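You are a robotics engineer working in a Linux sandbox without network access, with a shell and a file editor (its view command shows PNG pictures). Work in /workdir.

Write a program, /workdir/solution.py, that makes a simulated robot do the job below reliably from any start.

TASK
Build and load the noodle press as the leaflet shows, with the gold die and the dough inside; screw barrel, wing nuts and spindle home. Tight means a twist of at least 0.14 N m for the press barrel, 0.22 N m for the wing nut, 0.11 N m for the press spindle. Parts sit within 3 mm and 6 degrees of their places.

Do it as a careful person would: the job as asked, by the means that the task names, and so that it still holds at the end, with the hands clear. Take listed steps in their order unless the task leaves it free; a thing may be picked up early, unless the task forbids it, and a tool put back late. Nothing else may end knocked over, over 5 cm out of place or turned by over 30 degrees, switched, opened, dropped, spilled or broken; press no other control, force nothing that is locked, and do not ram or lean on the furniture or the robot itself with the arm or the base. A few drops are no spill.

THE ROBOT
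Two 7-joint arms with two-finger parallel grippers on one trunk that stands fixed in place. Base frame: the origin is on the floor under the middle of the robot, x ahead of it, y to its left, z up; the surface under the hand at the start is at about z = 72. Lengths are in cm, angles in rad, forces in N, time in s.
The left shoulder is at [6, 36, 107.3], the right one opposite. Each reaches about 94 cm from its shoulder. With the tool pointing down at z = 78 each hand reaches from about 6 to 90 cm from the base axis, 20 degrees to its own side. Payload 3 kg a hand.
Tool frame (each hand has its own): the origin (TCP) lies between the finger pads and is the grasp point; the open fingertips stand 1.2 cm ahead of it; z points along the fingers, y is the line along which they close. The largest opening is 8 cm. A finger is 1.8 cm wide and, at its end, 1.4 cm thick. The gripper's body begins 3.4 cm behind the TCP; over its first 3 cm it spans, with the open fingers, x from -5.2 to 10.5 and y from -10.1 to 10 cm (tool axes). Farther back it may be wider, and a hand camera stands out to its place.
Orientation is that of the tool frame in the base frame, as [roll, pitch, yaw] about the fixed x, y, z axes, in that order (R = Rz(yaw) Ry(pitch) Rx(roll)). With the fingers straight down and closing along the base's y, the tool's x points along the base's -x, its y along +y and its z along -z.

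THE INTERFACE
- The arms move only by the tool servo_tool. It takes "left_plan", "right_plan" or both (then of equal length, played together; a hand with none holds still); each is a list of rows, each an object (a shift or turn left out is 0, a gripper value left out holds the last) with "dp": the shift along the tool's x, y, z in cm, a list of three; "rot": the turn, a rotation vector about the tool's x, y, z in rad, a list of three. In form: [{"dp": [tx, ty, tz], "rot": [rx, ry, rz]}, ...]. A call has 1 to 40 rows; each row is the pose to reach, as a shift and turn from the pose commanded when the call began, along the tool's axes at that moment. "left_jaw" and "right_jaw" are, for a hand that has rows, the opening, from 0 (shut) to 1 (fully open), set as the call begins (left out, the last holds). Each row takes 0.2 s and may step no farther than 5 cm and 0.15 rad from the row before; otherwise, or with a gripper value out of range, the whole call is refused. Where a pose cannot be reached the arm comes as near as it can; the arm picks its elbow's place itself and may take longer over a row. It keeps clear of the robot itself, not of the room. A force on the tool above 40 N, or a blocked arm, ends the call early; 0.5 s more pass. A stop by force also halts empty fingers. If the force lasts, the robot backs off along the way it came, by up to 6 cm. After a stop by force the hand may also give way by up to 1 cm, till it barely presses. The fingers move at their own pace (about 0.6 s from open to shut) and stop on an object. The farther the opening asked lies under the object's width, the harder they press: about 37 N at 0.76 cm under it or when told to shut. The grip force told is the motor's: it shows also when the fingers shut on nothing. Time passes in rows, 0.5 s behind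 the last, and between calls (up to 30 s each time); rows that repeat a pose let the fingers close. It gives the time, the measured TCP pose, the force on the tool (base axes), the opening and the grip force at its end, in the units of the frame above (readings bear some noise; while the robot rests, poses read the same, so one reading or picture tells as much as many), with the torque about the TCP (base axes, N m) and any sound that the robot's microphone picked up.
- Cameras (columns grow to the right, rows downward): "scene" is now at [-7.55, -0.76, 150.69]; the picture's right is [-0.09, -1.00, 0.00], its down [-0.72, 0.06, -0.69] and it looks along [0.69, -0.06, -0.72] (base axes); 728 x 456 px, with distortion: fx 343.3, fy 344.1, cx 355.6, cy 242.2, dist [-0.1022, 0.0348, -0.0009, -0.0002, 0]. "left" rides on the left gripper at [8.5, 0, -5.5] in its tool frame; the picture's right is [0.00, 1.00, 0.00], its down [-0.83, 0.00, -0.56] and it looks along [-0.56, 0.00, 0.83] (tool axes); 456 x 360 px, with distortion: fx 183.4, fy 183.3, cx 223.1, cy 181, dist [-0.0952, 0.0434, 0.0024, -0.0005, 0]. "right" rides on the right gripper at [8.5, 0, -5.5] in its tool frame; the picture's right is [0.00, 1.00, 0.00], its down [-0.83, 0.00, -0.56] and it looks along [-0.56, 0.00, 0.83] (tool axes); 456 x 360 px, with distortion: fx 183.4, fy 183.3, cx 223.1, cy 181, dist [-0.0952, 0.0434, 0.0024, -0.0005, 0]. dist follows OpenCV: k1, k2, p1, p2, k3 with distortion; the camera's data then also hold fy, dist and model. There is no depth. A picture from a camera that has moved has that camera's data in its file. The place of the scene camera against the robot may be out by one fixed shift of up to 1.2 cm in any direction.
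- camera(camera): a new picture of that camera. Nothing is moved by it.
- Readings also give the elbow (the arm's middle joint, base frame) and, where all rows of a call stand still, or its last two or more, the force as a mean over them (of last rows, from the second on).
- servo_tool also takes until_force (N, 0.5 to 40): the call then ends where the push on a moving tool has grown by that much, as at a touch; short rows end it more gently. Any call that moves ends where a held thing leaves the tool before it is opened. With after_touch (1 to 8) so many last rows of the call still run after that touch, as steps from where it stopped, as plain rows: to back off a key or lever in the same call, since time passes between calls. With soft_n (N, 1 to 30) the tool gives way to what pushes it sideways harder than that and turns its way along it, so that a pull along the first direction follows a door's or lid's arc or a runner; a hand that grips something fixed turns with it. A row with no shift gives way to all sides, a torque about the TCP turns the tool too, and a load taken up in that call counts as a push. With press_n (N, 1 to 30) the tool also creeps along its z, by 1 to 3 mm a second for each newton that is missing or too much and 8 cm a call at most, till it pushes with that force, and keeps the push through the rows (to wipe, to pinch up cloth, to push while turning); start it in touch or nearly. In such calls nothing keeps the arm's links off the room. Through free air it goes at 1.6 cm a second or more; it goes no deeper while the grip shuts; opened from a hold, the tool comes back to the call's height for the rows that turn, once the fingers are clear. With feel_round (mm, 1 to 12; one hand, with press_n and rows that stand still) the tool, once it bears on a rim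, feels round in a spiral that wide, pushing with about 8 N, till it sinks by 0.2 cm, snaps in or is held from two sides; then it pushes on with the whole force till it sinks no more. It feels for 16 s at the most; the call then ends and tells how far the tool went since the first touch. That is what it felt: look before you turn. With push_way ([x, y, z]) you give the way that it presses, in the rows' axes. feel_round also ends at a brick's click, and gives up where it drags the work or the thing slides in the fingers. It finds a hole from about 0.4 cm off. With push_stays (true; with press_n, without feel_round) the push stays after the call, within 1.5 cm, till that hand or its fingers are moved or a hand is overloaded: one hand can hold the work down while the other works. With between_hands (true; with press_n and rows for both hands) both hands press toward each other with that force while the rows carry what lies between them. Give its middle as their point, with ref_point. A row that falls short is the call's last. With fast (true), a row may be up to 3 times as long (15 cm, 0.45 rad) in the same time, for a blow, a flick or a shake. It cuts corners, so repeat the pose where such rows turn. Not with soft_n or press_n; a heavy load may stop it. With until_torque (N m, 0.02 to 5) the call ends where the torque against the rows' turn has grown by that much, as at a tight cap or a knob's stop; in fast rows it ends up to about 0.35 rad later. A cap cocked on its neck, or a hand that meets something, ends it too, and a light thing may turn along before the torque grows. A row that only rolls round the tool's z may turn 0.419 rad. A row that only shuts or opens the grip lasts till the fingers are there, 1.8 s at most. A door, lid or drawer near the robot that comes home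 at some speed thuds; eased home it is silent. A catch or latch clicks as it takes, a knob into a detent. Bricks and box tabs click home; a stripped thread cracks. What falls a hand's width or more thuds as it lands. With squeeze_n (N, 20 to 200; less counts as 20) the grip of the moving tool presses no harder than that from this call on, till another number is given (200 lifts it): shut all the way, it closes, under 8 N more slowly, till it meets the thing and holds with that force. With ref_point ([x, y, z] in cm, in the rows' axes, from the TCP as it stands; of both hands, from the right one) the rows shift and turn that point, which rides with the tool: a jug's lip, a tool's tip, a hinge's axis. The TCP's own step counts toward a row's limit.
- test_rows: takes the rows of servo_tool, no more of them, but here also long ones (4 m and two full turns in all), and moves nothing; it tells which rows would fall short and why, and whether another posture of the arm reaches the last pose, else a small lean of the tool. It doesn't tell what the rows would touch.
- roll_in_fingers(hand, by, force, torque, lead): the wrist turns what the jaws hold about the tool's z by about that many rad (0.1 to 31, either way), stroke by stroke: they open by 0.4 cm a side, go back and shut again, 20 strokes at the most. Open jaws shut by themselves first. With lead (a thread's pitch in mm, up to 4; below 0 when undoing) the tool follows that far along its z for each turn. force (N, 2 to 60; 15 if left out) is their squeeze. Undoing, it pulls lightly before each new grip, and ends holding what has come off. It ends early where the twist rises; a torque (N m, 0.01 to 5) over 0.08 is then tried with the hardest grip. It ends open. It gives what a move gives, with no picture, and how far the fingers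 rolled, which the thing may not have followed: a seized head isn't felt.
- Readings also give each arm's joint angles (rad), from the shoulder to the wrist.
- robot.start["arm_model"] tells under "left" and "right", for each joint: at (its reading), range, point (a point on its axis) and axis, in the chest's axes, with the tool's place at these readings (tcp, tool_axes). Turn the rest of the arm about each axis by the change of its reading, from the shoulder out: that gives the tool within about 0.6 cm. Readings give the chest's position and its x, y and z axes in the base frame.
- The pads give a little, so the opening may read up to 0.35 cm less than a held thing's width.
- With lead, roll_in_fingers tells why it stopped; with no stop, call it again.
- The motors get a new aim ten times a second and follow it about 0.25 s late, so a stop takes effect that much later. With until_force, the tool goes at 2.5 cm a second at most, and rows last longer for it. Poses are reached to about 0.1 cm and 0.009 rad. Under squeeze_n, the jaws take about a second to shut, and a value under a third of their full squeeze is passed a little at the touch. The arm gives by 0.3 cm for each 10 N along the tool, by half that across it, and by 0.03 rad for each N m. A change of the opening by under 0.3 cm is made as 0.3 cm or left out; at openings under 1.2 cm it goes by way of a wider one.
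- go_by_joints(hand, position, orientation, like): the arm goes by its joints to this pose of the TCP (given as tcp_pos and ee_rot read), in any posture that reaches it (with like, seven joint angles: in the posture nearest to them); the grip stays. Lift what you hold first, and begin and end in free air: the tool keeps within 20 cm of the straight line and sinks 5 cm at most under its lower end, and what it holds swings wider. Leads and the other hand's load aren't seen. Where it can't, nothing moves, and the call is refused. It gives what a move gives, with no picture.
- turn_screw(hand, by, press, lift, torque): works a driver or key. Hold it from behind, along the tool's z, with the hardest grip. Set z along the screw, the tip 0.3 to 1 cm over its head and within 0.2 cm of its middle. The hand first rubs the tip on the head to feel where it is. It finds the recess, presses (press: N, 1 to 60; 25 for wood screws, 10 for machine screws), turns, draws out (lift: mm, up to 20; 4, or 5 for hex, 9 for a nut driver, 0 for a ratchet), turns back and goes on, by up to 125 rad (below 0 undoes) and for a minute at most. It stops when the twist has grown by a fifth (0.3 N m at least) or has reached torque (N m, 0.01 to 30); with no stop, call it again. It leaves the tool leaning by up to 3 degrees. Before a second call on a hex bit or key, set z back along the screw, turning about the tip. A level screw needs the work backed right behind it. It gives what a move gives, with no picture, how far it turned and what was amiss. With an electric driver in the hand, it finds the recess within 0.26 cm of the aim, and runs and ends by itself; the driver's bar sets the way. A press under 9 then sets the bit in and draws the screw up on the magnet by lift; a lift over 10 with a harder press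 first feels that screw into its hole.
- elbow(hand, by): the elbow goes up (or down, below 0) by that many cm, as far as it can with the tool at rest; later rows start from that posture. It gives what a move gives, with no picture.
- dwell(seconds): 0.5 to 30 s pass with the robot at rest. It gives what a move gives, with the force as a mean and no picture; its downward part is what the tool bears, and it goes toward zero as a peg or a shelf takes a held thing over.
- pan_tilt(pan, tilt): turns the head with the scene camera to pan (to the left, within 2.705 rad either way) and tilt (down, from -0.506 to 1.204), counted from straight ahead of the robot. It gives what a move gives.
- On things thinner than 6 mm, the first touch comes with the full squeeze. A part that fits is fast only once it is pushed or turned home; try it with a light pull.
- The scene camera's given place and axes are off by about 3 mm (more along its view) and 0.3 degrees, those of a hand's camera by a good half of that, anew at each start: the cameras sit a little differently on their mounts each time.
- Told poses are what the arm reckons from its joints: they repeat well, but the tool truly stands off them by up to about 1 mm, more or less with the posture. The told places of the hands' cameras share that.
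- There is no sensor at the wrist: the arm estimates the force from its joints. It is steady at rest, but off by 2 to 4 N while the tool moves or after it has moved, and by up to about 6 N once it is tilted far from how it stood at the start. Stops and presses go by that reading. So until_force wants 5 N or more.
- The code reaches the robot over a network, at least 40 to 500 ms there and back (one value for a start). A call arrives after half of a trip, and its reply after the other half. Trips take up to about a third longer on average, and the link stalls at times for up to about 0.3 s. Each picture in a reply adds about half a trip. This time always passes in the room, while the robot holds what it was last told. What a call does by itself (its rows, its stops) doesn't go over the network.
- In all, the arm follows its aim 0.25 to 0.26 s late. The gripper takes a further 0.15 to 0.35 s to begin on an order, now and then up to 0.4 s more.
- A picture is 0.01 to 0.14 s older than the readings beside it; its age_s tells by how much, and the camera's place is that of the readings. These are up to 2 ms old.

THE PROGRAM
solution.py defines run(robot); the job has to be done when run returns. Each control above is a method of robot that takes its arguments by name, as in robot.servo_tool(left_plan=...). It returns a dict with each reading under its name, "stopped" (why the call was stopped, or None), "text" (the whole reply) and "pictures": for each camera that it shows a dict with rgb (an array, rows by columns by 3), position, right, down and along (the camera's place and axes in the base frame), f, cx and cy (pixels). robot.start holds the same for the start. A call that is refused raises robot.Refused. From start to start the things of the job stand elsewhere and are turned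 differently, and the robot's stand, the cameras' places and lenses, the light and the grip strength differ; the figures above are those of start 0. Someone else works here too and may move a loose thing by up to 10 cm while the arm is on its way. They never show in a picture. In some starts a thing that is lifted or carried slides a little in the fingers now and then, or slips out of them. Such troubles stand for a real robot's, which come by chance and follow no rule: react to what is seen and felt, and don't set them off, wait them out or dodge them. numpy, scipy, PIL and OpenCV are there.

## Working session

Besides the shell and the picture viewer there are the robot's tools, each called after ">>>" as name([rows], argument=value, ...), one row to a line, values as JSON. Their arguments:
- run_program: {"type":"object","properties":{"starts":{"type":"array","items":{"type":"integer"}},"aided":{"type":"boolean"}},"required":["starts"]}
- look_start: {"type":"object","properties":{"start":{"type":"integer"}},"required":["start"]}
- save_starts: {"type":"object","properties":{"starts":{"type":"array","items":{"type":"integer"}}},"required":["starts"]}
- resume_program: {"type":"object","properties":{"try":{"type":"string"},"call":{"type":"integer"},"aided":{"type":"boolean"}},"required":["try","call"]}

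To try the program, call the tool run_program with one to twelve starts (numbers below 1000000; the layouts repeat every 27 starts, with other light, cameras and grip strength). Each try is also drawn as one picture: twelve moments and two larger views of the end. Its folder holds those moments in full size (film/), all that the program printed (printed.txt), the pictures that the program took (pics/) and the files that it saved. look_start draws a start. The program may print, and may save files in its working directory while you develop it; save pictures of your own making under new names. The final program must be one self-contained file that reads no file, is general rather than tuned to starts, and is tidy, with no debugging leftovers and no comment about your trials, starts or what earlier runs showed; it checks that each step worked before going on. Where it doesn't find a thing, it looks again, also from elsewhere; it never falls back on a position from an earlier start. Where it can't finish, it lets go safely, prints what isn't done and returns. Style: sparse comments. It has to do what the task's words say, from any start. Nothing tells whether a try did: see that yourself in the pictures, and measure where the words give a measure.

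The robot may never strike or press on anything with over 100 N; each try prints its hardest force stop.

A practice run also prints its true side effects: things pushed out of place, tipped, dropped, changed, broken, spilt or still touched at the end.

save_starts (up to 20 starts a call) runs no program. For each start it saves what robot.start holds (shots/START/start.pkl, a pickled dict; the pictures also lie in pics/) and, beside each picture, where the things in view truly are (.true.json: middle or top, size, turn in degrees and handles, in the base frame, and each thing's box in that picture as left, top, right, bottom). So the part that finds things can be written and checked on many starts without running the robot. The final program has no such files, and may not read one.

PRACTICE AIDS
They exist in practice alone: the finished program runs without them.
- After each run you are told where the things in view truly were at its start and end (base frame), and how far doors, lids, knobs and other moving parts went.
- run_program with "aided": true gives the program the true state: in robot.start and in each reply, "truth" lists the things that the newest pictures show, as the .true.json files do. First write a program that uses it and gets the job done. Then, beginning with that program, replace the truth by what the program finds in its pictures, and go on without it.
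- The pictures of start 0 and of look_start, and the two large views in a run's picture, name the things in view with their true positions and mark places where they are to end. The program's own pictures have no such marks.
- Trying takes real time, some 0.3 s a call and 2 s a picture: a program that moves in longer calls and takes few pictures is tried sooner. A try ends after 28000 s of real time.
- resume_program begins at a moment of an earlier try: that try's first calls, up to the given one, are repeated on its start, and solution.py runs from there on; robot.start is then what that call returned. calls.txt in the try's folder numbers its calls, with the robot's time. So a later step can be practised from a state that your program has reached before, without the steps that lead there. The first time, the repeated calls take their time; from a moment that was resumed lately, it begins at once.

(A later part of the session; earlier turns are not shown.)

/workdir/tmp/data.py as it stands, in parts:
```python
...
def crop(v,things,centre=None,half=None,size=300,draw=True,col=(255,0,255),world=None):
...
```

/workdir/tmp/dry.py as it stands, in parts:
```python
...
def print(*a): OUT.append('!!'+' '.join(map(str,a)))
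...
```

>>> run_program(starts=[200,201,202,203,204,205,206,207,208,209,210,211])

```text
start 200: the program ran to its end; ended at 1060 s after 528 calls; force stops 0; side effects: none; picture: runs/056_start200/film.png
truly, at the start (base frame, cm): press bridge middle [82.0, 18.5, 74.6], turned -90.0 degrees; round-hole die middle [86.9, 3.6, 73.1], turned 170.0 degrees; noodle cup middle [70.6, -30.3, 74.4], turned 71.0 degrees; noodle dough roll middle [58.3, -23.2, 74.2], turned -2.0 degrees; piston middle [75.5, -20.8, 74.1], turned 13.0 degrees; press yoke middle [73.0, 18.5, 74.4], turned -90.0 degrees; press barrel middle [89.1, -14.6, 75.3], turned -90.0 degrees; wing nut middle [69.3, 11.4, 73.4], turned -89.0 degrees; wing nut middle [81.9, -19.7, 73.4], turned -173.0 degrees; press spindle middle [69.3, -22.7, 74.5], turned 87.0 degrees; pasta roller crank middle [26.9, -79.9, 88.2], turned to -0.0 degrees (shut 0.0, open 360.0); ribbon die middle [64.0, 22.0, 73.1], turned -90.0 degrees; press stand middle [77.5, -3.0, 81.7], turned -90.0 degrees; noodle press kit board middle [73.0, -3.0, 73.7], turned -90.0 degrees
truly, at the end (base frame, cm): press bridge middle [74.3, -5.1, 80.0], turned -93.0 degrees; noodle cup middle [74.4, -5.1, 75.4], turned 107.0 degrees; piston middle [74.3, -5.1, 85.9], turned 19.0 degrees; press yoke middle [74.4, -5.1, 88.8], turned -93.0 degrees; press barrel middle [74.3, -5.1, 83.1], turned 24.0 degrees; wing nut middle [74.6, 1.9, 90.4], turned 9.0 degrees; wing nut middle [74.0, -12.1, 90.4], turned 173.0 degrees; press spindle middle [74.4, -5.1, 90.6], turned 15.0 degrees; pasta roller crank middle [26.9, -79.9, 88.2], turned to -0.0 degrees (shut 0.0, open 360.0)
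truly, parts that move: pasta roller crank turns from 0 (shut) to 360 (open) degrees: -0 at the start, -0 to -0 on the way, -0 at the end
nut: the fingers did not get down beside the nut
nut: the fingers did not close on the nut as planned
The press is built and loaded.

start 201: the program ran to its end; ended at 923 s after 410 calls; force stops 0; side effects: none; picture: runs/056_start201/film.png
truly, at the start (base frame, cm): press bridge middle [82.0, 8.5, 74.6], turned -90.0 degrees; round-hole die middle [62.7, -1.2, 73.1], turned 38.0 degrees; noodle cup middle [56.9, -13.8, 74.2], turned -114.0 degrees; noodle dough roll middle [60.2, -28.5, 74.2], turned -160.0 degrees; piston middle [79.4, -29.4, 74.1], turned -173.0 degrees; press yoke middle [68.9, 7.5, 73.2], turned 12.0 degrees; press barrel middle [74.9, -53.3, 74.9], turned 133.0 degrees; wing nut middle [68.4, -14.7, 73.4], turned 103.0 degrees; wing nut middle [58.8, -6.1, 73.4], turned 174.0 degrees; press spindle middle [84.9, -49.6, 73.9], turned -167.0 degrees; ribbon die middle [64.0, 12.0, 73.1], turned -90.0 degrees; press stand middle [77.5, -13.0, 81.7], turned -90.0 degrees; noodle press kit board middle [73.0, -13.0, 73.7], turned -90.0 degrees; teal class t-shirt middle [90.3, 43.4, 75.2], its own corners (two of the hem, then the upper outer ends) [[82.4, 43.0, 72.1], [89.6, 43.8, 72.1], [95.2, 33.6, 72.1], [84.8, 51.1, 72.1]], the middle of its top edge [98.7, 41.2, 72.5], 21% lying open; noodle press leaflet middle [105.6, -2.2, 85.3], turned -94.0 degrees
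truly, at the end (base frame, cm): press bridge middle [77.6, -12.9, 80.0], turned -91.0 degrees; noodle cup middle [77.6, -12.9, 75.4], turned -132.0 degrees; piston middle [77.6, -12.9, 85.9], turned -168.0 degrees; press yoke middle [77.6, -12.9, 88.8], turned -90.0 degrees; press barrel middle [77.6, -12.9, 83.1], turned -101.0 degrees; wing nut middle [77.6, -5.9, 90.4], turned 177.0 degrees; wing nut middle [77.5, -19.9, 90.4], turned 165.0 degrees; press spindle middle [77.6, -12.9, 90.6], turned 35.0 degrees
The press is built and loaded.

start 202: the program ran to its end; ended at 1036 s after 476 calls; force stops 0; side effects: none; picture: runs/056_start202/film.png
truly, at the start (base frame, cm): press bridge middle [80.0, 17.0, 74.1], turned 2.0 degrees; noodle cup middle [73.3, -33.8, 74.4], turned 146.0 degrees; noodle dough roll middle [80.7, -34.1, 74.2], turned -120.0 degrees; piston middle [66.3, -15.1, 74.1], turned 157.0 degrees; press yoke middle [65.9, 17.6, 73.9], turned 94.0 degrees; press barrel middle [63.0, -39.5, 74.9], turned 0.0 degrees; wing nut middle [64.3, -4.9, 73.4], turned -70.0 degrees; wing nut middle [75.6, -23.7, 73.4], turned -139.0 degrees; press spindle middle [61.7, -26.8, 74.5], turned -110.0 degrees
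truly, at the end (base frame, cm): press bridge middle [77.6, -3.0, 80.0], turned -91.0 degrees; noodle cup middle [77.6, -3.0, 75.4], turned -156.0 degrees; piston middle [77.6, -3.1, 85.9], turned 168.0 degrees; press yoke middle [77.6, -3.1, 88.8], turned 89.0 degrees; press barrel middle [77.6, -3.0, 83.1], turned 126.0 degrees; wing nut middle [77.7, 4.0, 90.4], turned 45.0 degrees; wing nut middle [77.5, -10.0, 90.4], turned 177.0 degrees; press spindle middle [77.6, -3.1, 90.6], turned 61.0 degrees; pasta roller crank middle [26.9, -79.9, 88.2], turned to -0.0 degrees (shut 0.0, open 360.0)
truly, parts that move: pasta roller crank turns from 0 (shut) to 360 (open) degrees: -0 at the start, -0 to -0 on the way, -0 at the end
The press is built and loaded.

start 203: the program ran to its end; ended at 906 s after 468 calls; force stops 0; side effects: none; picture: runs/056_start203/film.png
truly, at the start (base frame, cm): press bridge middle [82.0, 18.5, 74.6], turned -90.0 degrees; round-hole die middle [62.8, 6.8, 73.1], turned 60.0 degrees; noodle cup middle [58.2, -35.9, 74.3], turned -144.0 degrees; noodle dough roll middle [74.1, -31.7, 74.2], turned -74.0 degrees; piston middle [63.3, -20.6, 74.1], turned 68.0 degrees; press yoke middle [73.0, 18.5, 74.4], turned -90.0 degrees; press barrel middle [71.0, -25.3, 75.5], turned 10.0 degrees; wing nut middle [67.4, -0.4, 73.4], turned 39.0 degrees; wing nut middle [56.4, -11.0, 72.8], turned 143.0 degrees; press spindle middle [91.0, -35.6, 73.9], turned 161.0 degrees; ribbon die middle [64.0, 22.0, 73.1], turned -90.0 degrees; press stand middle [77.5, -3.0, 81.7], turned -90.0 degrees; noodle press kit board middle [73.0, -3.0, 73.7], turned -90.0 degrees
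truly, at the end (base frame, cm): press bridge middle [77.4, -3.0, 80.0], turned -91.0 degrees; noodle cup middle [77.5, -3.1, 75.4], turned -54.0 degrees; piston middle [77.4, -2.9, 85.9], turned 80.0 degrees; press yoke middle [77.5, -3.0, 88.8], turned -90.0 degrees; press barrel middle [77.4, -3.0, 83.1], turned 41.0 degrees; wing nut middle [77.5, 4.0, 90.4], turned -141.0 degrees; wing nut middle [77.4, -10.0, 90.4], turned 175.0 degrees; press spindle middle [77.5, -3.0, 90.6], turned 76.0 degrees; pasta roller crank middle [26.9, -79.9, 88.2], turned to -0.0 degrees (shut 0.0, open 360.0)
truly, parts that move: pasta roller crank turns from 0 (shut) to 360 (open) degrees: -0 at the start, -0 to -0 on the way, -0 at the end
nut: the fingers did not close on the nut as planned
The press is built and loaded.

start 204: the program ran to its end; ended at 1416 s after 607 calls; force stops 1, the hardest at 40 N; side effects: none; picture: runs/056_start204/film.png
truly, at the start (base frame, cm): press bridge middle [82.0, 18.5, 74.6], turned -90.0 degrees; round-hole die middle [64.0, 14.0, 73.1], turned -90.0 degrees; noodle cup middle [69.3, -37.1, 74.1], turned -113.0 degrees; noodle dough roll middle [72.1, -20.0, 74.2], turned 165.0 degrees; piston middle [83.9, -42.1, 73.5], turned -152.0 degrees; press yoke middle [65.7, 11.7, 74.0], turned -168.0 degrees; press barrel middle [84.1, -22.4, 75.5], turned -81.0 degrees; wing nut middle [65.2, 5.8, 73.4], turned -8.0 degrees; wing nut middle [78.1, -31.9, 73.4], turned -114.0 degrees; press spindle middle [87.9, -8.8, 74.5], turned -18.0 degrees; ribbon die middle [64.0, 22.0, 73.1], turned -90.0 degrees; press stand middle [77.5, -3.0, 81.7], turned -90.0 degrees; noodle press kit board middle [73.0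, -3.0, 73.7], turned -90.0 degrees
truly, at the end (base frame, cm): press bridge middle [74.1, -3.1, 80.0], turned -96.0 degrees; noodle cup middle [74.1, -3.1, 75.4], turned -83.0 degrees; piston middle [74.1, -3.1, 85.9], turned -144.0 degrees; press yoke middle [74.1, -3.1, 88.8], turned 84.0 degrees; press barrel middle [74.1, -3.1, 83.1], turned 40.0 degrees; wing nut middle [74.8, 3.9, 90.4], turned -170.0 degrees; wing nut middle [73.4, -10.1, 90.4], turned 177.0 degrees; press spindle middle [74.1, -3.1, 90.6], turned 31.0 degrees; pasta roller crank middle [26.9, -79.9, 88.2], turned to -0.0 degrees (shut 0.0, open 360.0)
truly, parts that move: pasta roller crank turns from 0 (shut) to 360 (open) degrees: -0 at the start, -0 to -0 on the way, -0 at the end
dough: the dough is not in the fingers as it was taken
nut: the fingers did not close on the nut as planned
The press is built and loaded.

start 205: the program ran to its end; ended at 926 s after 445 calls; force stops 0; side effects: none; picture: runs/056_start205/film.png
truly, at the start (base frame, cm): press bridge middle [82.0, 13.5, 74.6], turned -90.0 degrees; round-hole die middle [64.0, 9.0, 73.1], turned -90.0 degrees; noodle cup middle [64.8, -37.9, 74.4], turned -3.0 degrees; noodle dough roll middle [67.9, -16.2, 74.2], turned 104.0 degrees; piston middle [74.8, -32.7, 74.1], turned -163.0 degrees; press yoke middle [73.0, 13.5, 74.4], turned -90.0 degrees; press barrel middle [80.1, -39.4, 75.5], turned -177.0 degrees; wing nut middle [69.3, 7.1, 73.4], turned -88.0 degrees; wing nut middle [69.3, -23.4, 73.4], turned 53.0 degrees; press spindle middle [88.8, -43.4, 73.9], turned 33.0 degrees; ribbon die middle [64.0, 17.0, 73.1], turned -90.0 degrees; noodle press kit board middle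 [73.0, -8.0, 73.7], turned -90.0 degrees; press stand middle [77.5, -8.0, 81.7], turned -90.0 degrees
truly, at the end (base frame, cm): press bridge middle [77.4, -10.0, 80.0], turned -90.0 degrees; noodle cup middle [77.5, -10.0, 75.4], turned 10.0 degrees; piston middle [77.5, -10.0, 85.9], turned -141.0 degrees; press yoke middle [77.4, -10.1, 88.8], turned -90.0 degrees; press barrel middle [77.4, -10.0, 83.1], turned -53.0 degrees; wing nut middle [77.4, -3.0, 90.4], turned -179.0 degrees; wing nut middle [77.5, -17.0, 90.4], turned 164.0 degrees; press spindle middle [77.4, -10.1, 90.6], turned 7.0 degrees; pasta roller crank middle [26.9, -84.9, 88.2], turned to -0.0 degrees (shut 0.0, open 360.0)
truly, parts that move: pasta roller crank turns from 0 (shut) to 360 (open) degrees: -0 at the start, -0 to -0 on the way, -0 at the end
The press is built and loaded.

start 206: the program ran to its end; ended at 1080 s after 500 calls; force stops 1, the hardest at 40 N; side effects: none; picture: runs/056_start206/film.png
truly, at the start (base frame, cm): press bridge middle [82.0, 13.5, 74.6], turned -90.0 degrees; round-hole die middle [66.4, 3.2, 73.1], turned 54.0 degrees; noodle cup middle [64.1, -31.0, 74.4], turned -99.0 degrees; noodle dough roll middle [60.8, -15.8, 74.2], turned 168.0 degrees; piston middle [75.7, -26.9, 74.1], turned 135.0 degrees; press yoke middle [64.2, 11.2, 73.2], turned 1.0 degrees; press barrel middle [69.4, -39.5, 75.5], turned 27.0 degrees; wing nut middle [67.8, -8.6, 73.4], turned -56.0 degrees; wing nut middle [76.6, -32.4, 73.4], turned 150.0 degrees; press spindle middle [85.9, -29.4, 74.5], turned 179.0 degrees; ribbon die middle [64.0, 17.0, 73.1], turned -90.0 degrees; noodle press kit board middle [73.0, -8.0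, 73.7], turned -90.0 degrees; press stand middle [77.5, -8.0, 81.7], turned -90.0 degrees
truly, at the end (base frame, cm): press bridge middle [77.6, -10.2, 80.0], turned -90.0 degrees; noodle cup middle [77.7, -10.0, 75.4], turned -59.0 degrees; piston middle [77.6, -10.2, 85.9], turned 164.0 degrees; press yoke middle [77.6, -10.1, 88.8], turned 91.0 degrees; press barrel middle [77.6, -10.2, 83.1], turned 113.0 degrees; wing nut middle [77.6, -3.2, 90.4], turned -168.0 degrees; wing nut middle [77.7, -17.2, 90.4], turned -19.0 degrees; press spindle middle [77.6, -10.1, 90.6], turned 29.0 degrees; pasta roller crank middle [26.9, -84.9, 88.2], turned to -0.0 degrees (shut 0.0, open 360.0)
truly, parts that move: pasta roller crank turns from 0 (shut) to 360 (open) degrees: -0 at the start, -0 to -0 on the way, -0 at the end
bridge: the bridge slipped in the fingers
bridge: the bridge slipped in the fingers
die: the die is not in its place
piston: the piston slipped in the fingers
piston: the piston slipped in the fingers
nut: the fingers did not close on the nut as planned
nut: the nut slipped in the fingers
spindle: the spindle slipped in the fingers
The press is built and loaded.

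start 207: the program ran to its end; ended at 1011 s after 442 calls; force stops 0; side effects: none; picture: runs/056_start207/film.png
truly, at the start (base frame, cm): press bridge middle [82.0, 18.5, 74.6], turned -90.0 degrees; round-hole die middle [64.0, 0.6, 73.1], turned -58.0 degrees; noodle cup middle [68.2, -30.2, 74.4], turned -10.0 degrees; noodle dough roll middle [65.5, -22.6, 74.2], turned -33.0 degrees; piston middle [86.7, -36.1, 73.8], turned -15.0 degrees; press yoke middle [73.0, 18.5, 74.4], turned -90.0 degrees; press barrel middle [86.1, -20.7, 75.5], turned -18.0 degrees; wing nut middle [68.1, 9.2, 73.4], turned -91.0 degrees; wing nut middle [56.1, -22.4, 72.7], turned -132.0 degrees; press spindle middle [76.5, -34.3, 74.5], turned -138.0 degrees; ribbon die middle [64.0, 22.0, 73.1], turned -90.0 degrees; press stand middle [77.5, -3.0, 81.7], turned -90.0 degrees; noodle press kit board middle [73.0, -3.0, 73.7], turned -90.0 degrees
truly, at the end (base frame, cm): press bridge middle [77.6, -2.9, 80.0], turned -91.0 degrees; noodle cup middle [77.5, -2.9, 75.4], turned -6.0 degrees; piston middle [77.6, -2.9, 85.9], turned 27.0 degrees; press yoke middle [77.6, -3.0, 88.8], turned -90.0 degrees; press barrel middle [77.6, -2.9, 83.1], turned 19.0 degrees; wing nut middle [77.6, 4.0, 90.4], turned 56.0 degrees; wing nut middle [77.6, -10.0, 90.4], turned 173.0 degrees; press spindle middle [77.6, -3.0, 90.6], turned 76.0 degrees; pasta roller crank middle [26.9, -79.9, 88.2], turned to -0.0 degrees (shut 0.0, open 360.0)
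truly, parts that move: pasta roller crank turns from 0 (shut) to 360 (open) degrees: -0 at the start, -0 to -0 on the way, -0 at the end
The press is built and loaded.

start 208: the program ran to its end; ended at 468 s after 218 calls; force stops 0; side effects: none; picture: runs/056_start208/film.png
truly, at the start (base frame, cm): press bridge middle [82.0, 18.5, 74.6], turned -90.0 degrees; round-hole die middle [67.3, -1.2, 73.1], turned -81.0 degrees; noodle cup middle [81.8, -23.5, 74.4], turned -14.0 degrees; noodle dough roll middle [70.1, -42.7, 73.6], turned -16.0 degrees; piston middle [65.3, -7.7, 74.1], turned 26.0 degrees; press yoke middle [73.0, 18.5, 74.4], turned -90.0 degrees; press barrel middle [80.4, -38.8, 74.9], turned 100.0 degrees; wing nut middle [89.8, 12.4, 72.8], turned -149.0 degrees; wing nut middle [86.7, -11.6, 73.4], turned 91.0 degrees; press spindle middle [62.9, -16.8, 74.5], turned -74.0 degrees; ribbon die middle [64.0, 22.0, 73.1], turned -90.0 degrees; press stand middle [77.5, -3.0, 81.7], turned -90.0 degrees; noodle press kit board middle [73.0, -3.0, 73.7], turned -90.0 degrees
truly, at the end (base frame, cm): press bridge middle [76.3, -2.3, 80.0], turned -96.0 degrees; round-hole die middle [76.3, -2.2, 80.7], turned -100.0 degrees; noodle cup middle [76.5, -2.2, 75.4], turned 31.0 degrees; noodle dough roll middle [70.1, -42.7, 73.6], turned -16.0 degrees; piston middle [65.3, -7.7, 74.1], turned 26.0 degrees; press yoke middle [73.0, 18.5, 74.4], turned -90.0 degrees; press barrel middle [96.3, -41.8, 74.4], turned -31.0 degrees; wing nut middle [89.8, 12.4, 72.8], turned -149.0 degrees; wing nut middle [63.2, -32.2, 73.4], turned 17.0 degrees; press spindle middle [62.9, -16.8, 74.5], turned -74.0 degrees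; pasta roller crank middle [26.9, -79.9, 88.2], turned to -0.0 degrees (shut 0.0, open 360.0)
truly, parts that move: pasta roller crank turns from 0 (shut) to 360 (open) degrees: -0 at the start, -0 to -0 on the way, -0 at the end
barrel: the barrel slipped in the fingers
barrel: there is no way to take the barrel
barrel: there is no way to take the barrel
barrel: there is no way to take the barrel
barrel: there is no way to take the barrel
barrel: there is no way to take the barrel
barrel: there is no way to take the barrel
barrel: there is no way to take the barrel
barrel: there is no way to take the barrel
Not done: barrel, dough, piston, yoke, nut, nut, spindle

start 209: the program ran to its end; ended at 954 s after 462 calls; force stops 0; side effects: none; picture: runs/056_start209/film.png
truly, at the start (base frame, cm): press bridge middle [82.0, 18.5, 74.6], turned -90.0 degrees; round-hole die middle [64.0, 14.0, 73.1], turned -90.0 degrees; noodle cup middle [82.3, -37.2, 74.1], turned -119.0 degrees; noodle dough roll middle [64.2, -10.2, 74.2], turned 21.0 degrees; piston middle [88.9, -22.7, 73.9], turned -121.0 degrees; press yoke middle [62.9, 14.3, 74.2], turned 58.0 degrees; press barrel middle [56.3, -6.4, 75.3], turned -13.0 degrees; wing nut middle [76.3, 12.1, 73.4], turned -45.0 degrees; wing nut middle [69.6, -21.8, 73.4], turned 3.0 degrees; press spindle middle [62.0, -31.7, 74.5], turned -101.0 degrees; ribbon die middle [64.0, 22.0, 73.1], turned -90.0 degrees; press stand middle [77.5, -3.0, 81.7], turned -90.0 degrees; noodle press kit board middle [73.0, -3.0, 73.7], turned -90.0 degrees
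truly, at the end (base frame, cm): press bridge middle [77.3, -2.9, 80.0], turned -91.0 degrees; noodle cup middle [77.3, -2.8, 75.4], turned -59.0 degrees; piston middle [77.4, -2.9, 85.9], turned -156.0 degrees; press yoke middle [77.3, -2.9, 88.8], turned 90.0 degrees; press barrel middle [77.3, -2.9, 83.1], turned 45.0 degrees; wing nut middle [77.4, 4.1, 90.4], turned 39.0 degrees; wing nut middle [77.3, -9.9, 90.4], turned 170.0 degrees; press spindle middle [77.3, -2.9, 90.6], turned 61.0 degrees; pasta roller crank middle [26.9, -79.9, 88.2], turned to -0.0 degrees (shut 0.0, open 360.0)
truly, parts that move: pasta roller crank turns from 0 (shut) to 360 (open) degrees: -0 at the start, -0 to -0 on the way, -0 at the end
nut: the fingers did not close on the nut as planned
The press is built and loaded.

start 210: the program ran to its end; ended at 1043 s after 510 calls; force stops 0; side effects: none; picture: runs/056_start210/film.png
truly, at the start (base frame, cm): press bridge middle [82.0, 18.5, 74.6], turned -90.0 degrees; round-hole die middle [66.5, 13.2, 73.1], turned 6.0 degrees; noodle cup middle [79.3, -18.4, 74.4], turned -55.0 degrees; noodle dough roll middle [67.2, -14.3, 74.2], turned 110.0 degrees; piston middle [89.3, -32.8, 73.8], turned -178.0 degrees; press yoke middle [73.0, 18.5, 74.4], turned -90.0 degrees; press barrel middle [65.5, -7.2, 75.5], turned -137.0 degrees; wing nut middle [64.3, 7.8, 73.4], turned -1.0 degrees; wing nut middle [62.6, -15.1, 73.4], turned 97.0 degrees; press spindle middle [87.2, -7.1, 74.5], turned -88.0 degrees; ribbon die middle [64.0, 22.0, 73.1], turned -90.0 degrees; noodle press kit board middle [73.0, -3.0, 73.7], turned -90.0 degrees; press stand middle [77.5, -3.0, 81.7], turned -90.0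 degrees
truly, at the end (base frame, cm): press bridge middle [75.1, -5.2, 80.0], turned -106.0 degrees; noodle cup middle [75.2, -5.1, 75.4], turned -43.0 degrees; piston middle [75.0, -5.1, 85.9], turned -170.0 degrees; press yoke middle [75.1, -5.2, 88.8], turned -105.0 degrees; press barrel middle [75.1, -5.2, 83.1], turned -100.0 degrees; wing nut middle [76.9, 1.6, 90.4], turned 54.0 degrees; wing nut middle [73.3, -11.9, 90.4], turned 171.0 degrees; press spindle middle [75.1, -5.2, 90.6], turned 102.0 degrees; pasta roller crank middle [26.9, -79.9, 88.2], turned to -0.0 degrees (shut 0.0, open 360.0)
truly, parts that move: pasta roller crank turns from 0 (shut) to 360 (open) degrees: -0 at the start, -0 to -0 on the way, -0 at the end
The press is built and loaded.

start 211: the program ran to its end; ended at 1226 s after 544 calls; force stops 0; side effects: none; picture: runs/056_start211/film.png
truly, at the start (base frame, cm): press bridge middle [82.0, 23.5, 74.6], turned -90.0 degrees; round-hole die middle [63.2, 16.0, 73.1], turned 163.0 degrees; noodle cup middle [78.8, -31.6, 74.2], turned 162.0 degrees; noodle dough roll middle [59.3, -11.9, 74.2], turned 120.0 degrees; piston middle [61.4, -28.1, 74.1], turned -97.0 degrees; press yoke middle [64.2, 23.2, 73.2], turned 172.0 degrees; press barrel middle [69.7, -17.9, 75.5], turned -153.0 degrees; wing nut middle [69.4, 8.0, 73.4], turned 92.0 degrees; wing nut middle [66.1, -8.2, 73.4], turned 74.0 degrees; press spindle middle [88.4, -26.2, 74.5], turned -96.0 degrees; press stand middle [77.5, 2.0, 81.7], turned -90.0 degrees; ribbon die middle [64.0, 27.0, 73.1], turned -90.0 degrees; noodle press kit board middle [73.0, 2.0, 73.7], turned -90.0 degrees
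truly, at the end (base frame, cm): press bridge middle [76.6, -1.1, 80.0], turned -96.0 degrees; noodle cup middle [76.7, -1.0, 75.4], turned 178.0 degrees; piston middle [76.6, -1.1, 85.9], turned -79.0 degrees; press yoke middle [76.6, -1.1, 88.8], turned -96.0 degrees; press barrel middle [76.6, -1.1, 83.1], turned -62.0 degrees; wing nut middle [77.3, 5.8, 90.4], turned 40.0 degrees; wing nut middle [75.9, -8.1, 90.4], turned -171.0 degrees; press spindle middle [76.6, -1.1, 90.6], turned 36.0 degrees; pasta roller crank middle [26.9, -74.9, 88.2], turned to -0.0 degrees (shut 0.0, open 360.0); ribbon die middle [64.0, 27.0, 73.1], turned -90.0 degrees; table drawer twelve middle [21.7, -70.3, 67.1], slid to 0.0 (shut 0.0, open 27.0)
truly, parts that move: table drawer twelve slides from 0 (shut) to 270 (open) mm: 0 at the start, 0 to 0 on the way, 0 at the end; pasta roller crank turns from 0 (shut) to 360 (open) degrees: -0 at the start, -0 to -0 on the way, -0 at the end
barrel: the barrel slipped in the fingers
barrel: the barrel slipped in the fingers
barrel: the barrel slipped in the fingers
The press is built and loaded.
```

```bash
cd /workdir; cmp solution.py runs/056_start200/solution.py && echo same; ls runs | grep ^056; ls runs/056_start208; echo; cat runs/056_start208/printed.txt | tail -30; echo; for s in 204 206 211; do echo == $s; cat runs/056_start$s/printed.txt | tail -30; done
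```

```text
same
056_start200
056_start201
056_start202
056_start203
056_start204
056_start205
056_start206
056_start207
056_start208
056_start209
056_start210
056_start211
calls.txt
film
film.png
pics
printed.txt
solution.py

barrel: the barrel slipped in the fingers
barrel: there is no way to take the barrel
barrel: there is no way to take the barrel
barrel: there is no way to take the barrel
barrel: there is no way to take the barrel
barrel: there is no way to take the barrel
barrel: there is no way to take the barrel
barrel: there is no way to take the barrel
barrel: there is no way to take the barrel
Not done: barrel, dough, piston, yoke, nut, nut, spindle

== 204
dough: the dough is not in the fingers as it was taken
nut: the fingers did not close on the nut as planned
The press is built and loaded.
== 206
bridge: the bridge slipped in the fingers
bridge: the bridge slipped in the fingers
die: the die is not in its place
piston: the piston slipped in the fingers
piston: the piston slipped in the fingers
nut: the fingers did not close on the nut as planned
nut: the nut slipped in the fingers
spindle: the spindle slipped in the fingers
The press is built and loaded.
== 211
barrel: the barrel slipped in the fingers
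barrel: the barrel slipped in the fingers
barrel: the barrel slipped in the fingers
The press is built and loaded.
```

```bash
cd /workdir; for s in 204 206 208; do echo == $s; wc -l runs/056_start$s/calls.txt; grep -n -i -E "stop|force" runs/056_start$s/calls.txt | head -20; done; head -c 1500 runs/056_start208/calls.txt
```

```text
== 204
607 runs/056_start204/calls.txt
== 206
500 runs/056_start206/calls.txt
== 208
218 runs/056_start208/calls.txt
1 1.5 s servo_tool
2 2.9 s servo_tool
3 3.2 s camera
4 4.6 s servo_tool
5 4.8 s camera
6 6.5 s servo_tool
7 6.7 s camera
8 8.1 s servo_tool
9 8.3 s camera
10 12.4 s servo_tool
11 15.8 s servo_tool
12 16.0 s camera
13 17.6 s servo_tool
14 17.9 s camera
15 19.9 s servo_tool
16 20.1 s camera
17 22.3 s servo_tool
18 22.5 s camera
19 55.3 s servo_tool
20 55.5 s camera
21 57.4 s servo_tool
22 60.9 s servo_tool
23 62.6 s servo_tool
24 70.1 s servo_tool
25 72.1 s servo_tool
26 73.4 s servo_tool
27 74.9 s servo_tool
28 75.1 s camera
29 77.3 s servo_tool
30 78.6 s elbow
31 78.8 s camera
32 85.8 s servo_tool
33 88.4 s servo_tool
34 88.6 s camera
35 91.3 s servo_tool
36 91.5 s camera
37 95.1 s servo_tool
38 98.7 s servo_tool
39 100.2 s servo_tool
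40 101.3 s servo_tool
41 104.7 s servo_tool
42 107.3 s servo_tool
43 108.8 s servo_tool
44 109.9 s servo_tool
45 110.2 s camera
46 114.5 s servo_tool
47 117.7 s servo_tool
48 118.9 s elbow
49 119.1 s camera
50 121.2 s servo_tool
51 121.4 s camera
52 123.7 s servo_tool
53 127.2 s servo_tool
54 129.2 s servo_tool
55 130.3 s servo_tool
56 137.0 s servo_tool
57 137.2 s camera
58 138.7 s servo_tool
59 139.6 s servo_tool
60 141.8 s servo_tool
61 143.9 s servo_tool
62 145.2 s servo_tool
63 145.4 s camera
64 150.7 s servo_tool
65 153.8 s servo_tool
66 154.0 s camera
67 157.5 s servo_tool
68 157.7 s camera
69 160.1 s servo_tool
70 163.6 s servo_tool
71 165.2 s servo_tool
72 166.4 s servo_tool
73 170.6 s servo_tool
74 170.8 s camera
75 172.2 s servo_tool
```

View /workdir/runs/056_start208/film.png

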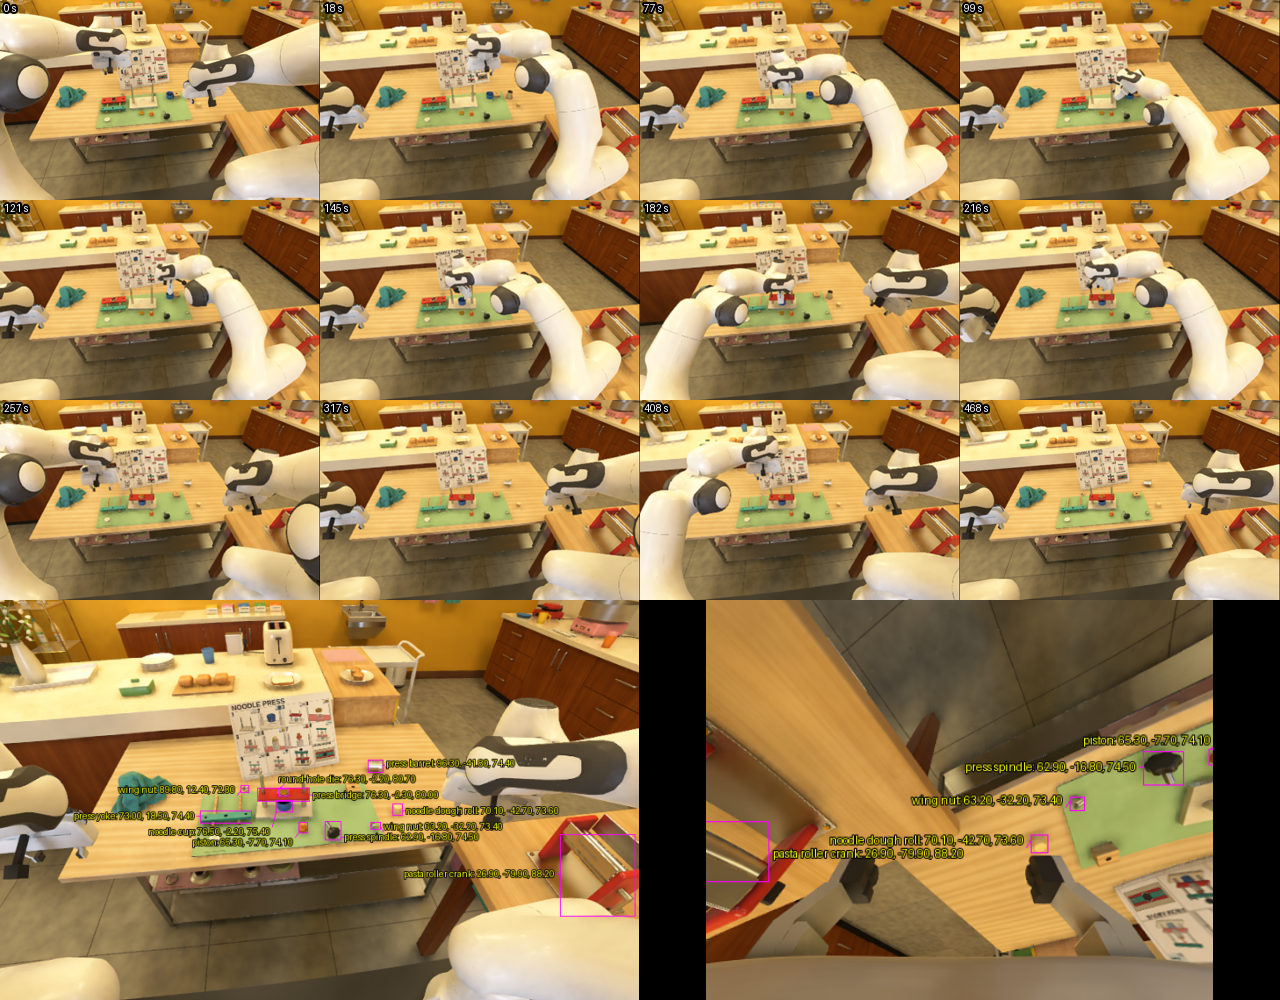

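View /workdir/runs/056_start206/film.png

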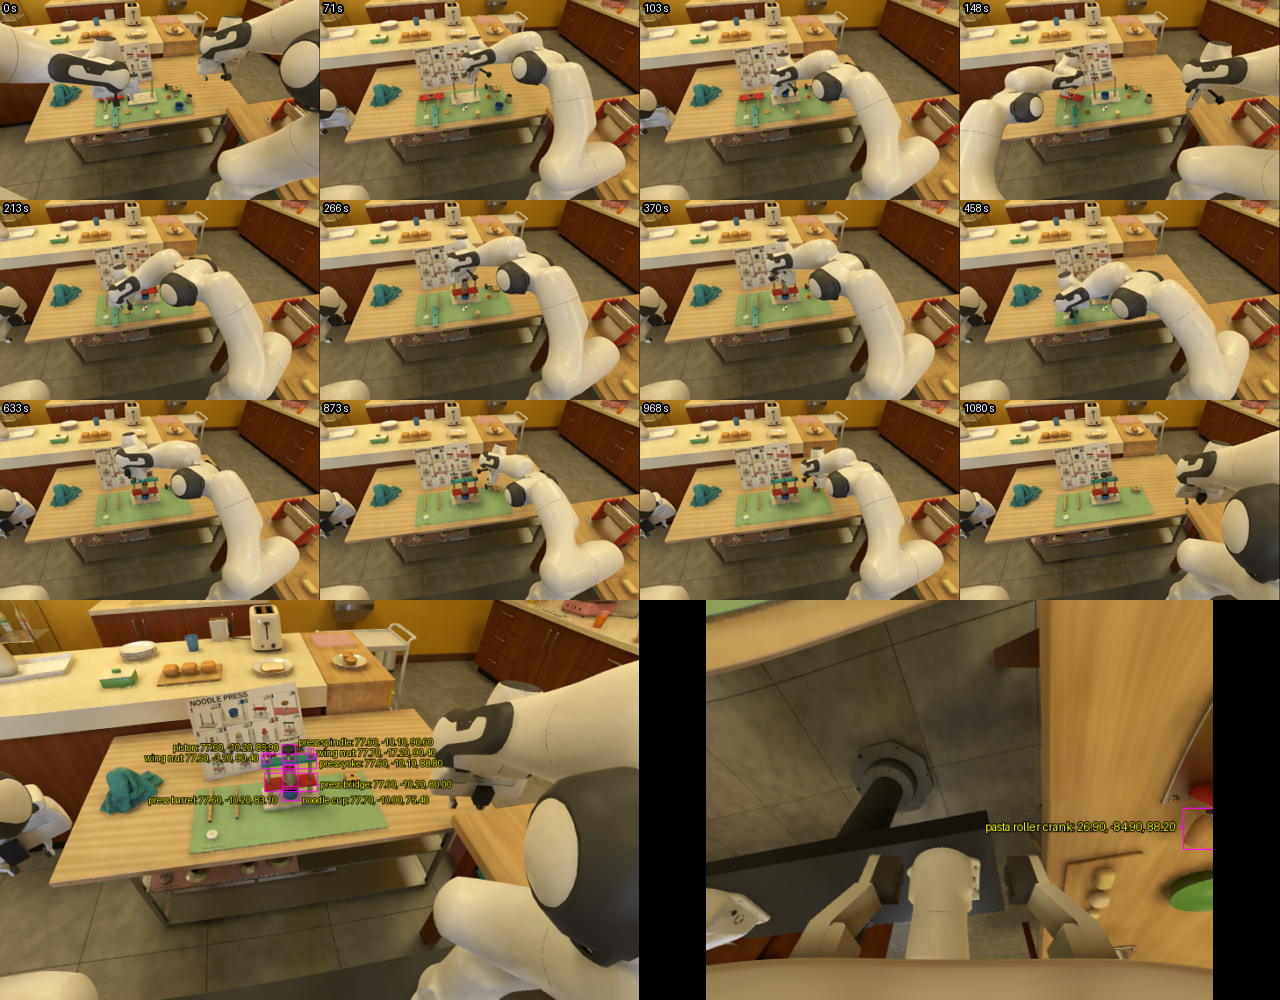

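```bash
cd /workdir; ls runs/056_start200/film runs/056_start200/pics | head -40; ls runs/056_start200/pics | wc -l; ls runs/056_start200/pics | tail -8; sed -n 1,400p src/80_steps.py
```

```text
runs/056_start200/film:
00_0s.png
01_67s.png
02_89s.png
03_134s.png
04_183s.png
05_258s.png
06_324s.png
07_447s.png
08_559s.png
09_778s.png
10_908s.png
11_1060s.png

runs/056_start200/pics:
000_left.json
000_left.png
000_right.json
000_right.png
000_scene.json
000_scene.png
003_left.json
003_left.png
005_left.json
005_left.png
008_left.json
008_left.png
010_left.json
010_left.png
015_right.json
015_right.png
019_right.json
019_right.png
021_right.json
021_right.png
023_right.json
023_right.png
026_right.json
026_right.png
037_right.json
194
536_right.json
536_right.png
538_right.json
538_right.png
546_right.json
546_right.png
578_right.json
578_right.png
# ---------------------------------------------------------------- the steps of the leaflet

DESCENTS = {
    'cup': Descent(0.4, 0.6, -0.3, 0), 'bridge': Descent(11.7, 0.6, -0.3, 3), 'die': Descent(0.6, 0.35, 0.1, 3),
    'barrel': Descent(1.1, 0.9, 0.2, 0), 'dough': Descent(4.8, 4.2, 3.8, 0), 'piston': Descent(1.6, 0.9, 0.25, 0),
    'yoke': Descent(2.7, 0.5, -0.3, 3), 'nut': Descent(1.5, 1.1, 0.4, 5), 'spindle': Descent(2.0, 1.4, 0.45, 4)}
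# turn, travel: how far the part turns and sinks at the least; rise: the TCP above it; opening, jaw: to wind back and to drive it
Thread = namedtuple('Thread', 'tight turn travel rise opening jaw pace options')
THREADS = {
    'barrel': Thread(0.14, 18, 0.2, 2.75, 5.0, 0, 0.3, dict(squeeze_n=FIRM_GRIP, until_torque=0.55)),
    'nut': Thread(0.22, 44, 0.7, 0.42, 4.7, 1.9, 0.4, dict(squeeze_n=FIRM_GRIP, until_torque=0.8)),
    'spindle': Thread(0.11, 28, 0.6, 2.7, 5.2, 0, 0.25, dict(squeeze_n=LIGHT_GRIP, until_torque=0.5, press_n=3))}
TWIST_MARGIN = 0.25
# the half-open fingers drive a nut's wings like a fork: the wings' lag behind them as a stroke begins and ends
FORK_LAG = (0.25, 0.66)


def sweep(hand, p, opening, world):
    """The widest range of yaws in which the hand can turn about the vertical through p, from its anticlockwise end."""
    side = SIDES[hand.name]
    yaws = np.sort(np.arctan2(p[1] + 36 * side, p[0] - 6) - side * np.linspace(*ROLL_RANGE, 108))[::-1]
    cost = strain(hand.name, tool(p, yaws), opening, world)
    runs = [list(run) for free, run in itertools.groupby(range(len(yaws)), lambda i: cost[i] < cost.min() + 14) if free]
    if not runs:
        raise Trouble('the hand cannot turn over the press')
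    longest = max(runs, key=len)
    return yaws[longest[0]], yaws[longest[-1]]


def choose_seat(cell, hand, stud):
    kind = hand.load.kind
    targets = seats(kind, cell.stand, stud)
    T = targets @ inv(hand.load.T)
    cost = seat_strain(hand.name, hand.load.T, hand.grasp.hold.width, targets, cell.obstacles())
    roll = posture(hand.name, T)[1]
    cost += 3 * SIDES[hand.name] * roll if kind in ('nut', 'spindle') else 0.5 * np.abs(roll - hand.roll)
    if kind in THREADS:
        first, last = sweep(hand, targets[0, :3, 3] + THREADS[kind].rise * Z, THREADS[kind].opening, cell.obstacles())
        yaws = np.array([bearing(hand.name, *option)[6] for option in zip(T, roll)])
        cost += 50 * ((yaws > first) | (yaws < last))
    if not np.isfinite(cost.min()):
        raise Trouble(f'the {kind} cannot be brought to its place')
    return cost.argmin()


def seat(cell, hand, stud):
    """Carries the held part over its place, measures both there and lowers it. Returns the pose of the seat."""
    kind, choice = hand.load.kind, choose_seat(cell, hand, stud)
    descent = DESCENTS[kind]

    def goal():
        return seats(kind, cell.stand, stud)[choice] @ inv(hand.load.T)

    if kind == 'yoke':  # once over the stand, it hides it
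        hand.go(shifted(goal(), (descent.rim + 2) * Z - 11 * X))
        if not cell.follow_stand([hand.look()], [hand.held], 0.5, 0.25):
            raise Lost('the stand is not where it was')
    for attempt in range(4):
        expected = goal()
        hand.go(shifted(expected, (descent.rim + 2) * Z))
        view = hand.look()
        if not cell.follow_load(hand, view):
            raise Trouble(f'the {kind} is not in the fingers as it was taken')
        if not cell.follow_stand([view], [hand.held]):
            raise Lost('the stand is not where it was')
        if (attempt or norm((goal() - expected)[:3, 3]) < 0.35) and lower(hand, goal() @ hand.load.T, descent):
            return goal() @ hand.load.T
    raise Lost(f'the {kind} did not go into its place')


def twirl(hand, angle, pace, jaw=None, at=None, **options):
    """Turns the hand clockwise about its own axis, once the fingers have moved and it stands at the point."""
    waits = 2 * (jaw is not None or at is not None)
    angles = np.r_[np.zeros(waits), np.linspace(0, angle, int(np.ceil(abs(angle) / pace)) + 1)[1:]]
    shift = np.zeros(3) if at is None else carry(inv(hand.T), at[None])[0]
    return hand.send([shift] * len(angles), np.outer(angles, Z), jaw, **options) if len(angles) else None


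def wind_back(hand, point, yaw, opening):
    twirl(hand, hand.yaw - yaw, 0.4, opening, point)
    hand.settle(tool(point, yaw), 0.13)


def resists(hand, twist, last):
    """Grips and turns on in small steps, as far as the last yaw; true once the part stands against this twist."""
    hand.set_jaw(0)
    before, gripped_at = -np.inf, hand.opening
    for step in range(14):
        sliding = abs(hand.opening - gripped_at) > 0.05  # the fingers ride over the part's facets
        if step >= 7 and (hand.yaw < last + 0.03 or not sliding):
            break
        twirl(hand, 0.03, 0.1)
        note('more', 'screw', hand.twist, None, hand.opening, hand.reading('grasp_force'), twist)
        if hand.twist > twist or min(hand.twist, before) > twist - 0.09:
            return True
        before = hand.twist
    return False


def start_thread(cell, hand, nut):
    """Turns the nut by the tips of its wings with a light push, so that the thread takes."""
    last = sweep(hand, nut.p + 0.3 * Z, THREADS['nut'].opening, cell.obstacles(nut))[1]
    twirl(hand, max(hand.yaw - last - 0.3, 0), 0.4, press_n=4, squeeze_n=LIGHT_GRIP)
    nut.T = pose(nut.p) @ spin(hand.yaw + np.pi / 2)


def screw(cell, hand, part):
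    """Turns the part stroke by stroke; true once it is tight."""
    thread, forked = THREADS[part.kind], part.kind == 'nut'
    first, last = sweep(hand, part.p + thread.rise * Z, thread.opening, cell.obstacles(part))
    note('sweep', part.kind, first, None, last)
    turned, idle = 0.0, [0.0]
    while turned < 1.7 * thread.turn:
        centre = part.p + (thread.rise + thread.travel * max(0, 1 - turned / thread.turn)) * Z
        start = first - (first - heading(part.T) + FORK_LAG[0]) % np.pi * forked
        wind_back(hand, centre, start, thread.opening)
        tight = thread.tight + TWIST_MARGIN + np.median(idle)
        if turned > thread.turn and resists(hand, tight, last):
            return True
        stopped = twirl(hand, hand.yaw - last - 0.22, thread.pace, thread.jaw, **thread.options)
        note('stroke', part.kind, turned, None, hand.twist, hand.opening, hand.reading('grasp_force'), (stopped or '')[15:60], hand.p - part.p, hand.reading('contact_force'))
        turned += max(start - hand.yaw - np.ptp(FORK_LAG) * forked, 1)
        part.T = pose(part.p) @ spin(hand.yaw + FORK_LAG[1])
        if not stopped:
            idle += [hand.twist] * bool(turned < thread.turn)
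        elif 'torque' in stopped and resists(hand, tight, last):
            return True
    return False


STEPS = [('cup', 0), ('bridge', 0), ('die', 0), ('barrel', 0), ('dough', 0), ('piston', 0), ('yoke', 0),
         ('nut', -POST), ('nut', POST), ('spindle', 0)]


def is_near(part, place, height):
    off = part.p - place
    return norm(off[:2]) < (0.2 if part.kind == 'cup' else 0.35) and abs(off[2]) < height and part.up[2] > 0.99


def sits_right(cell, part, views):
    cell.follow_stand(views)
    if part.kind == 'dough':
        return cell.dough_is_in(views)
    turns = np.outer([-0.35, 0.35], np.eye(6)[5]) * (part.kind in THREADS)
    thing = best_fit(part, turns, views, cell.obstacles(part), [0.3, 0.3, 0.2, 0.03, 0.03, 0.2]).thing
    note('seated', part.kind, rating(thing, views, []), thing, thing.p - part.p)
    return rating(thing, views, []) > (0.68 if part.kind == 'die' else 0.35) and is_near(thing, part.p, 0.3)


def reach_for(cell, part, stud):
    """Brings a hand down around a part that is on its thread."""
    world, thread = cell.obstacles(part), THREADS[part.kind]
    hand = cell.hands[seating_hands(part.kind, seats(part.kind, cell.stand, stud), world)[0]]
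    centre = part.p + (thread.rise + thread.travel) * Z
    goal = tool(centre, np.mean(sweep(hand, centre, thread.opening, world)))
    hand.go(shifted(goal, 5 * Z), thread.opening + 0.6)
    if hand.touch_down(goal, 9, 0.4):
        raise Trouble(f'the fingers did not get down beside the {part.kind}')
    return hand


def install(cell, kind, stud):
    place = seats(kind, cell.stand, stud)[0]
    part = next((t for t in cell.built + cell.loose if t.kind == kind and is_near(t, place[:3, 3], 0.55)), None)
    if part is None:
        hand = bring(cell, kind, stud)
        part, hand.load = Thing(kind, seat(cell, hand, stud)), None
        cell.built.append(part)
        if kind == 'nut':
            start_thread(cell, hand, part)
    else:
        if part in cell.loose:
            cell.loose.remove(part)
            cell.built.append(part)
        part.T = place @ spin((heading(part.T) - heading(place)) * (kind == 'nut'))
        if kind not in THREADS:
            return
        hand = reach_for(cell, part, stud)
    tight = kind not in THREADS or screw(cell, hand, part)
    hand.set_jaw(THREADS[kind].opening if kind in THREADS else min(hand.grasp.hold.width + 1.0, hand.grasp.hold.opening))
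    hand.rise(6)
    if not (sits_right(cell, part, [hand.look()]) or sits_right(cell, part, cell.look_at(part.p + Z, 2, [hand.name]))):
        cell.built.remove(part)
        cell.look_for(hand, Thing(kind, shifted(part.T, (5 if kind == 'dough' else 1.5) * Z)))
        raise Trouble(f'the {kind} is not in its place')
    if not tight:
        raise Trouble(f'the {kind} is not tight')


def recover(cell, thoroughly):
    """Leaves the hands empty and in free air, and finds out where things are now."""
    for hand in cell.hands.values():
        if hand.load and still_holds(cell, hand):
            set_aside(cell, hand)
        elif hand.load:
            part, hand.load = hand.held, None
            hand.set_jaw(hand.grasp.opening)
            hand.rise(np.clip(part.p[2] + 9 - hand.p[2], 3, 9) if part.p[2] < 85 else 2)
            cell.look_for(hand, part)
        elif not hand.parked:
            if hand.reading('grasp_force') > 1:
                hand.set_jaw(hand.opening + 1)
            hand.rise(np.clip(98 - hand.p[2], 0, 5))
    if thoroughly:
        cell.survey()


def persist(cell, name, action, attempts):
    """Tries a step until it works; false if it will not."""
    lost, troubles = False, []
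    for attempt in range(attempts):
        try:
            if attempt:
                recover(cell, lost or attempt % 4 == 3)
            action()
            return True
        except (Trouble, cell.robot.Refused) as trouble:
            print(f'{name}: {trouble}')
            lost = isinstance(trouble, Lost)
            troubles.append(str(trouble))
            if troubles.count(troubles[-1]) > (2 if 'not tight' in troubles[-1] else 7):
                break
    return False


def withdraw(cell):
    for hand in cell.hands.values():
        try:
            if hand.load:
                hand.touch_down(shifted(hand.T, (TABLE + 1.5 - hand.p[2]) * Z), 8, 0.5)
                release(hand, hand.grasp.opening)
            if not hand.parked:
                hand.park()
        except (Trouble, cell.robot.Refused) as trouble:
            print(f'the {hand.name} hand could not withdraw: {trouble}')


def run(robot):
    cell = Cell(robot)
    to_do = list(STEPS)
    if any(persist(cell, 'preparation', lambda: prepare(cell, fetching), 8) for fetching in (True, False)):
        while to_do and persist(cell, to_do[0][0], lambda: install(cell, *to_do[0]), 13):
            to_do.pop(0)
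    withdraw(cell)
    print('Not done: ' + ', '.join(kind for kind, _ in to_do) if to_do else 'The press is built and loaded.')
```

```bash
cd /workdir; python3 - <<'E'
from PIL import Image, ImageDraw
import glob
tiles=[]
for s in range(200,212):
    f=sorted(glob.glob(f'runs/056_start{s}/film/*.png'))[-1]
    im=Image.open(f).convert('RGB')
    W,H=im.size
    c=im.crop((int(W*0.2),int(H*0.25),int(W*0.72),int(H*0.75))).resize((568,342),Image.LANCZOS)
    ImageDraw.Draw(c).text((4,4),str(s),fill=(255,0,0))
    tiles.append(c)
M=Image.new('RGB',(568*3,342*4))
for i,t in enumerate(tiles): M.paste(t,((i%3)*568,(i//3)*342))
M.save('tmp/ends056.png'); print(im.size)
E
```

```text
(640, 400)
```

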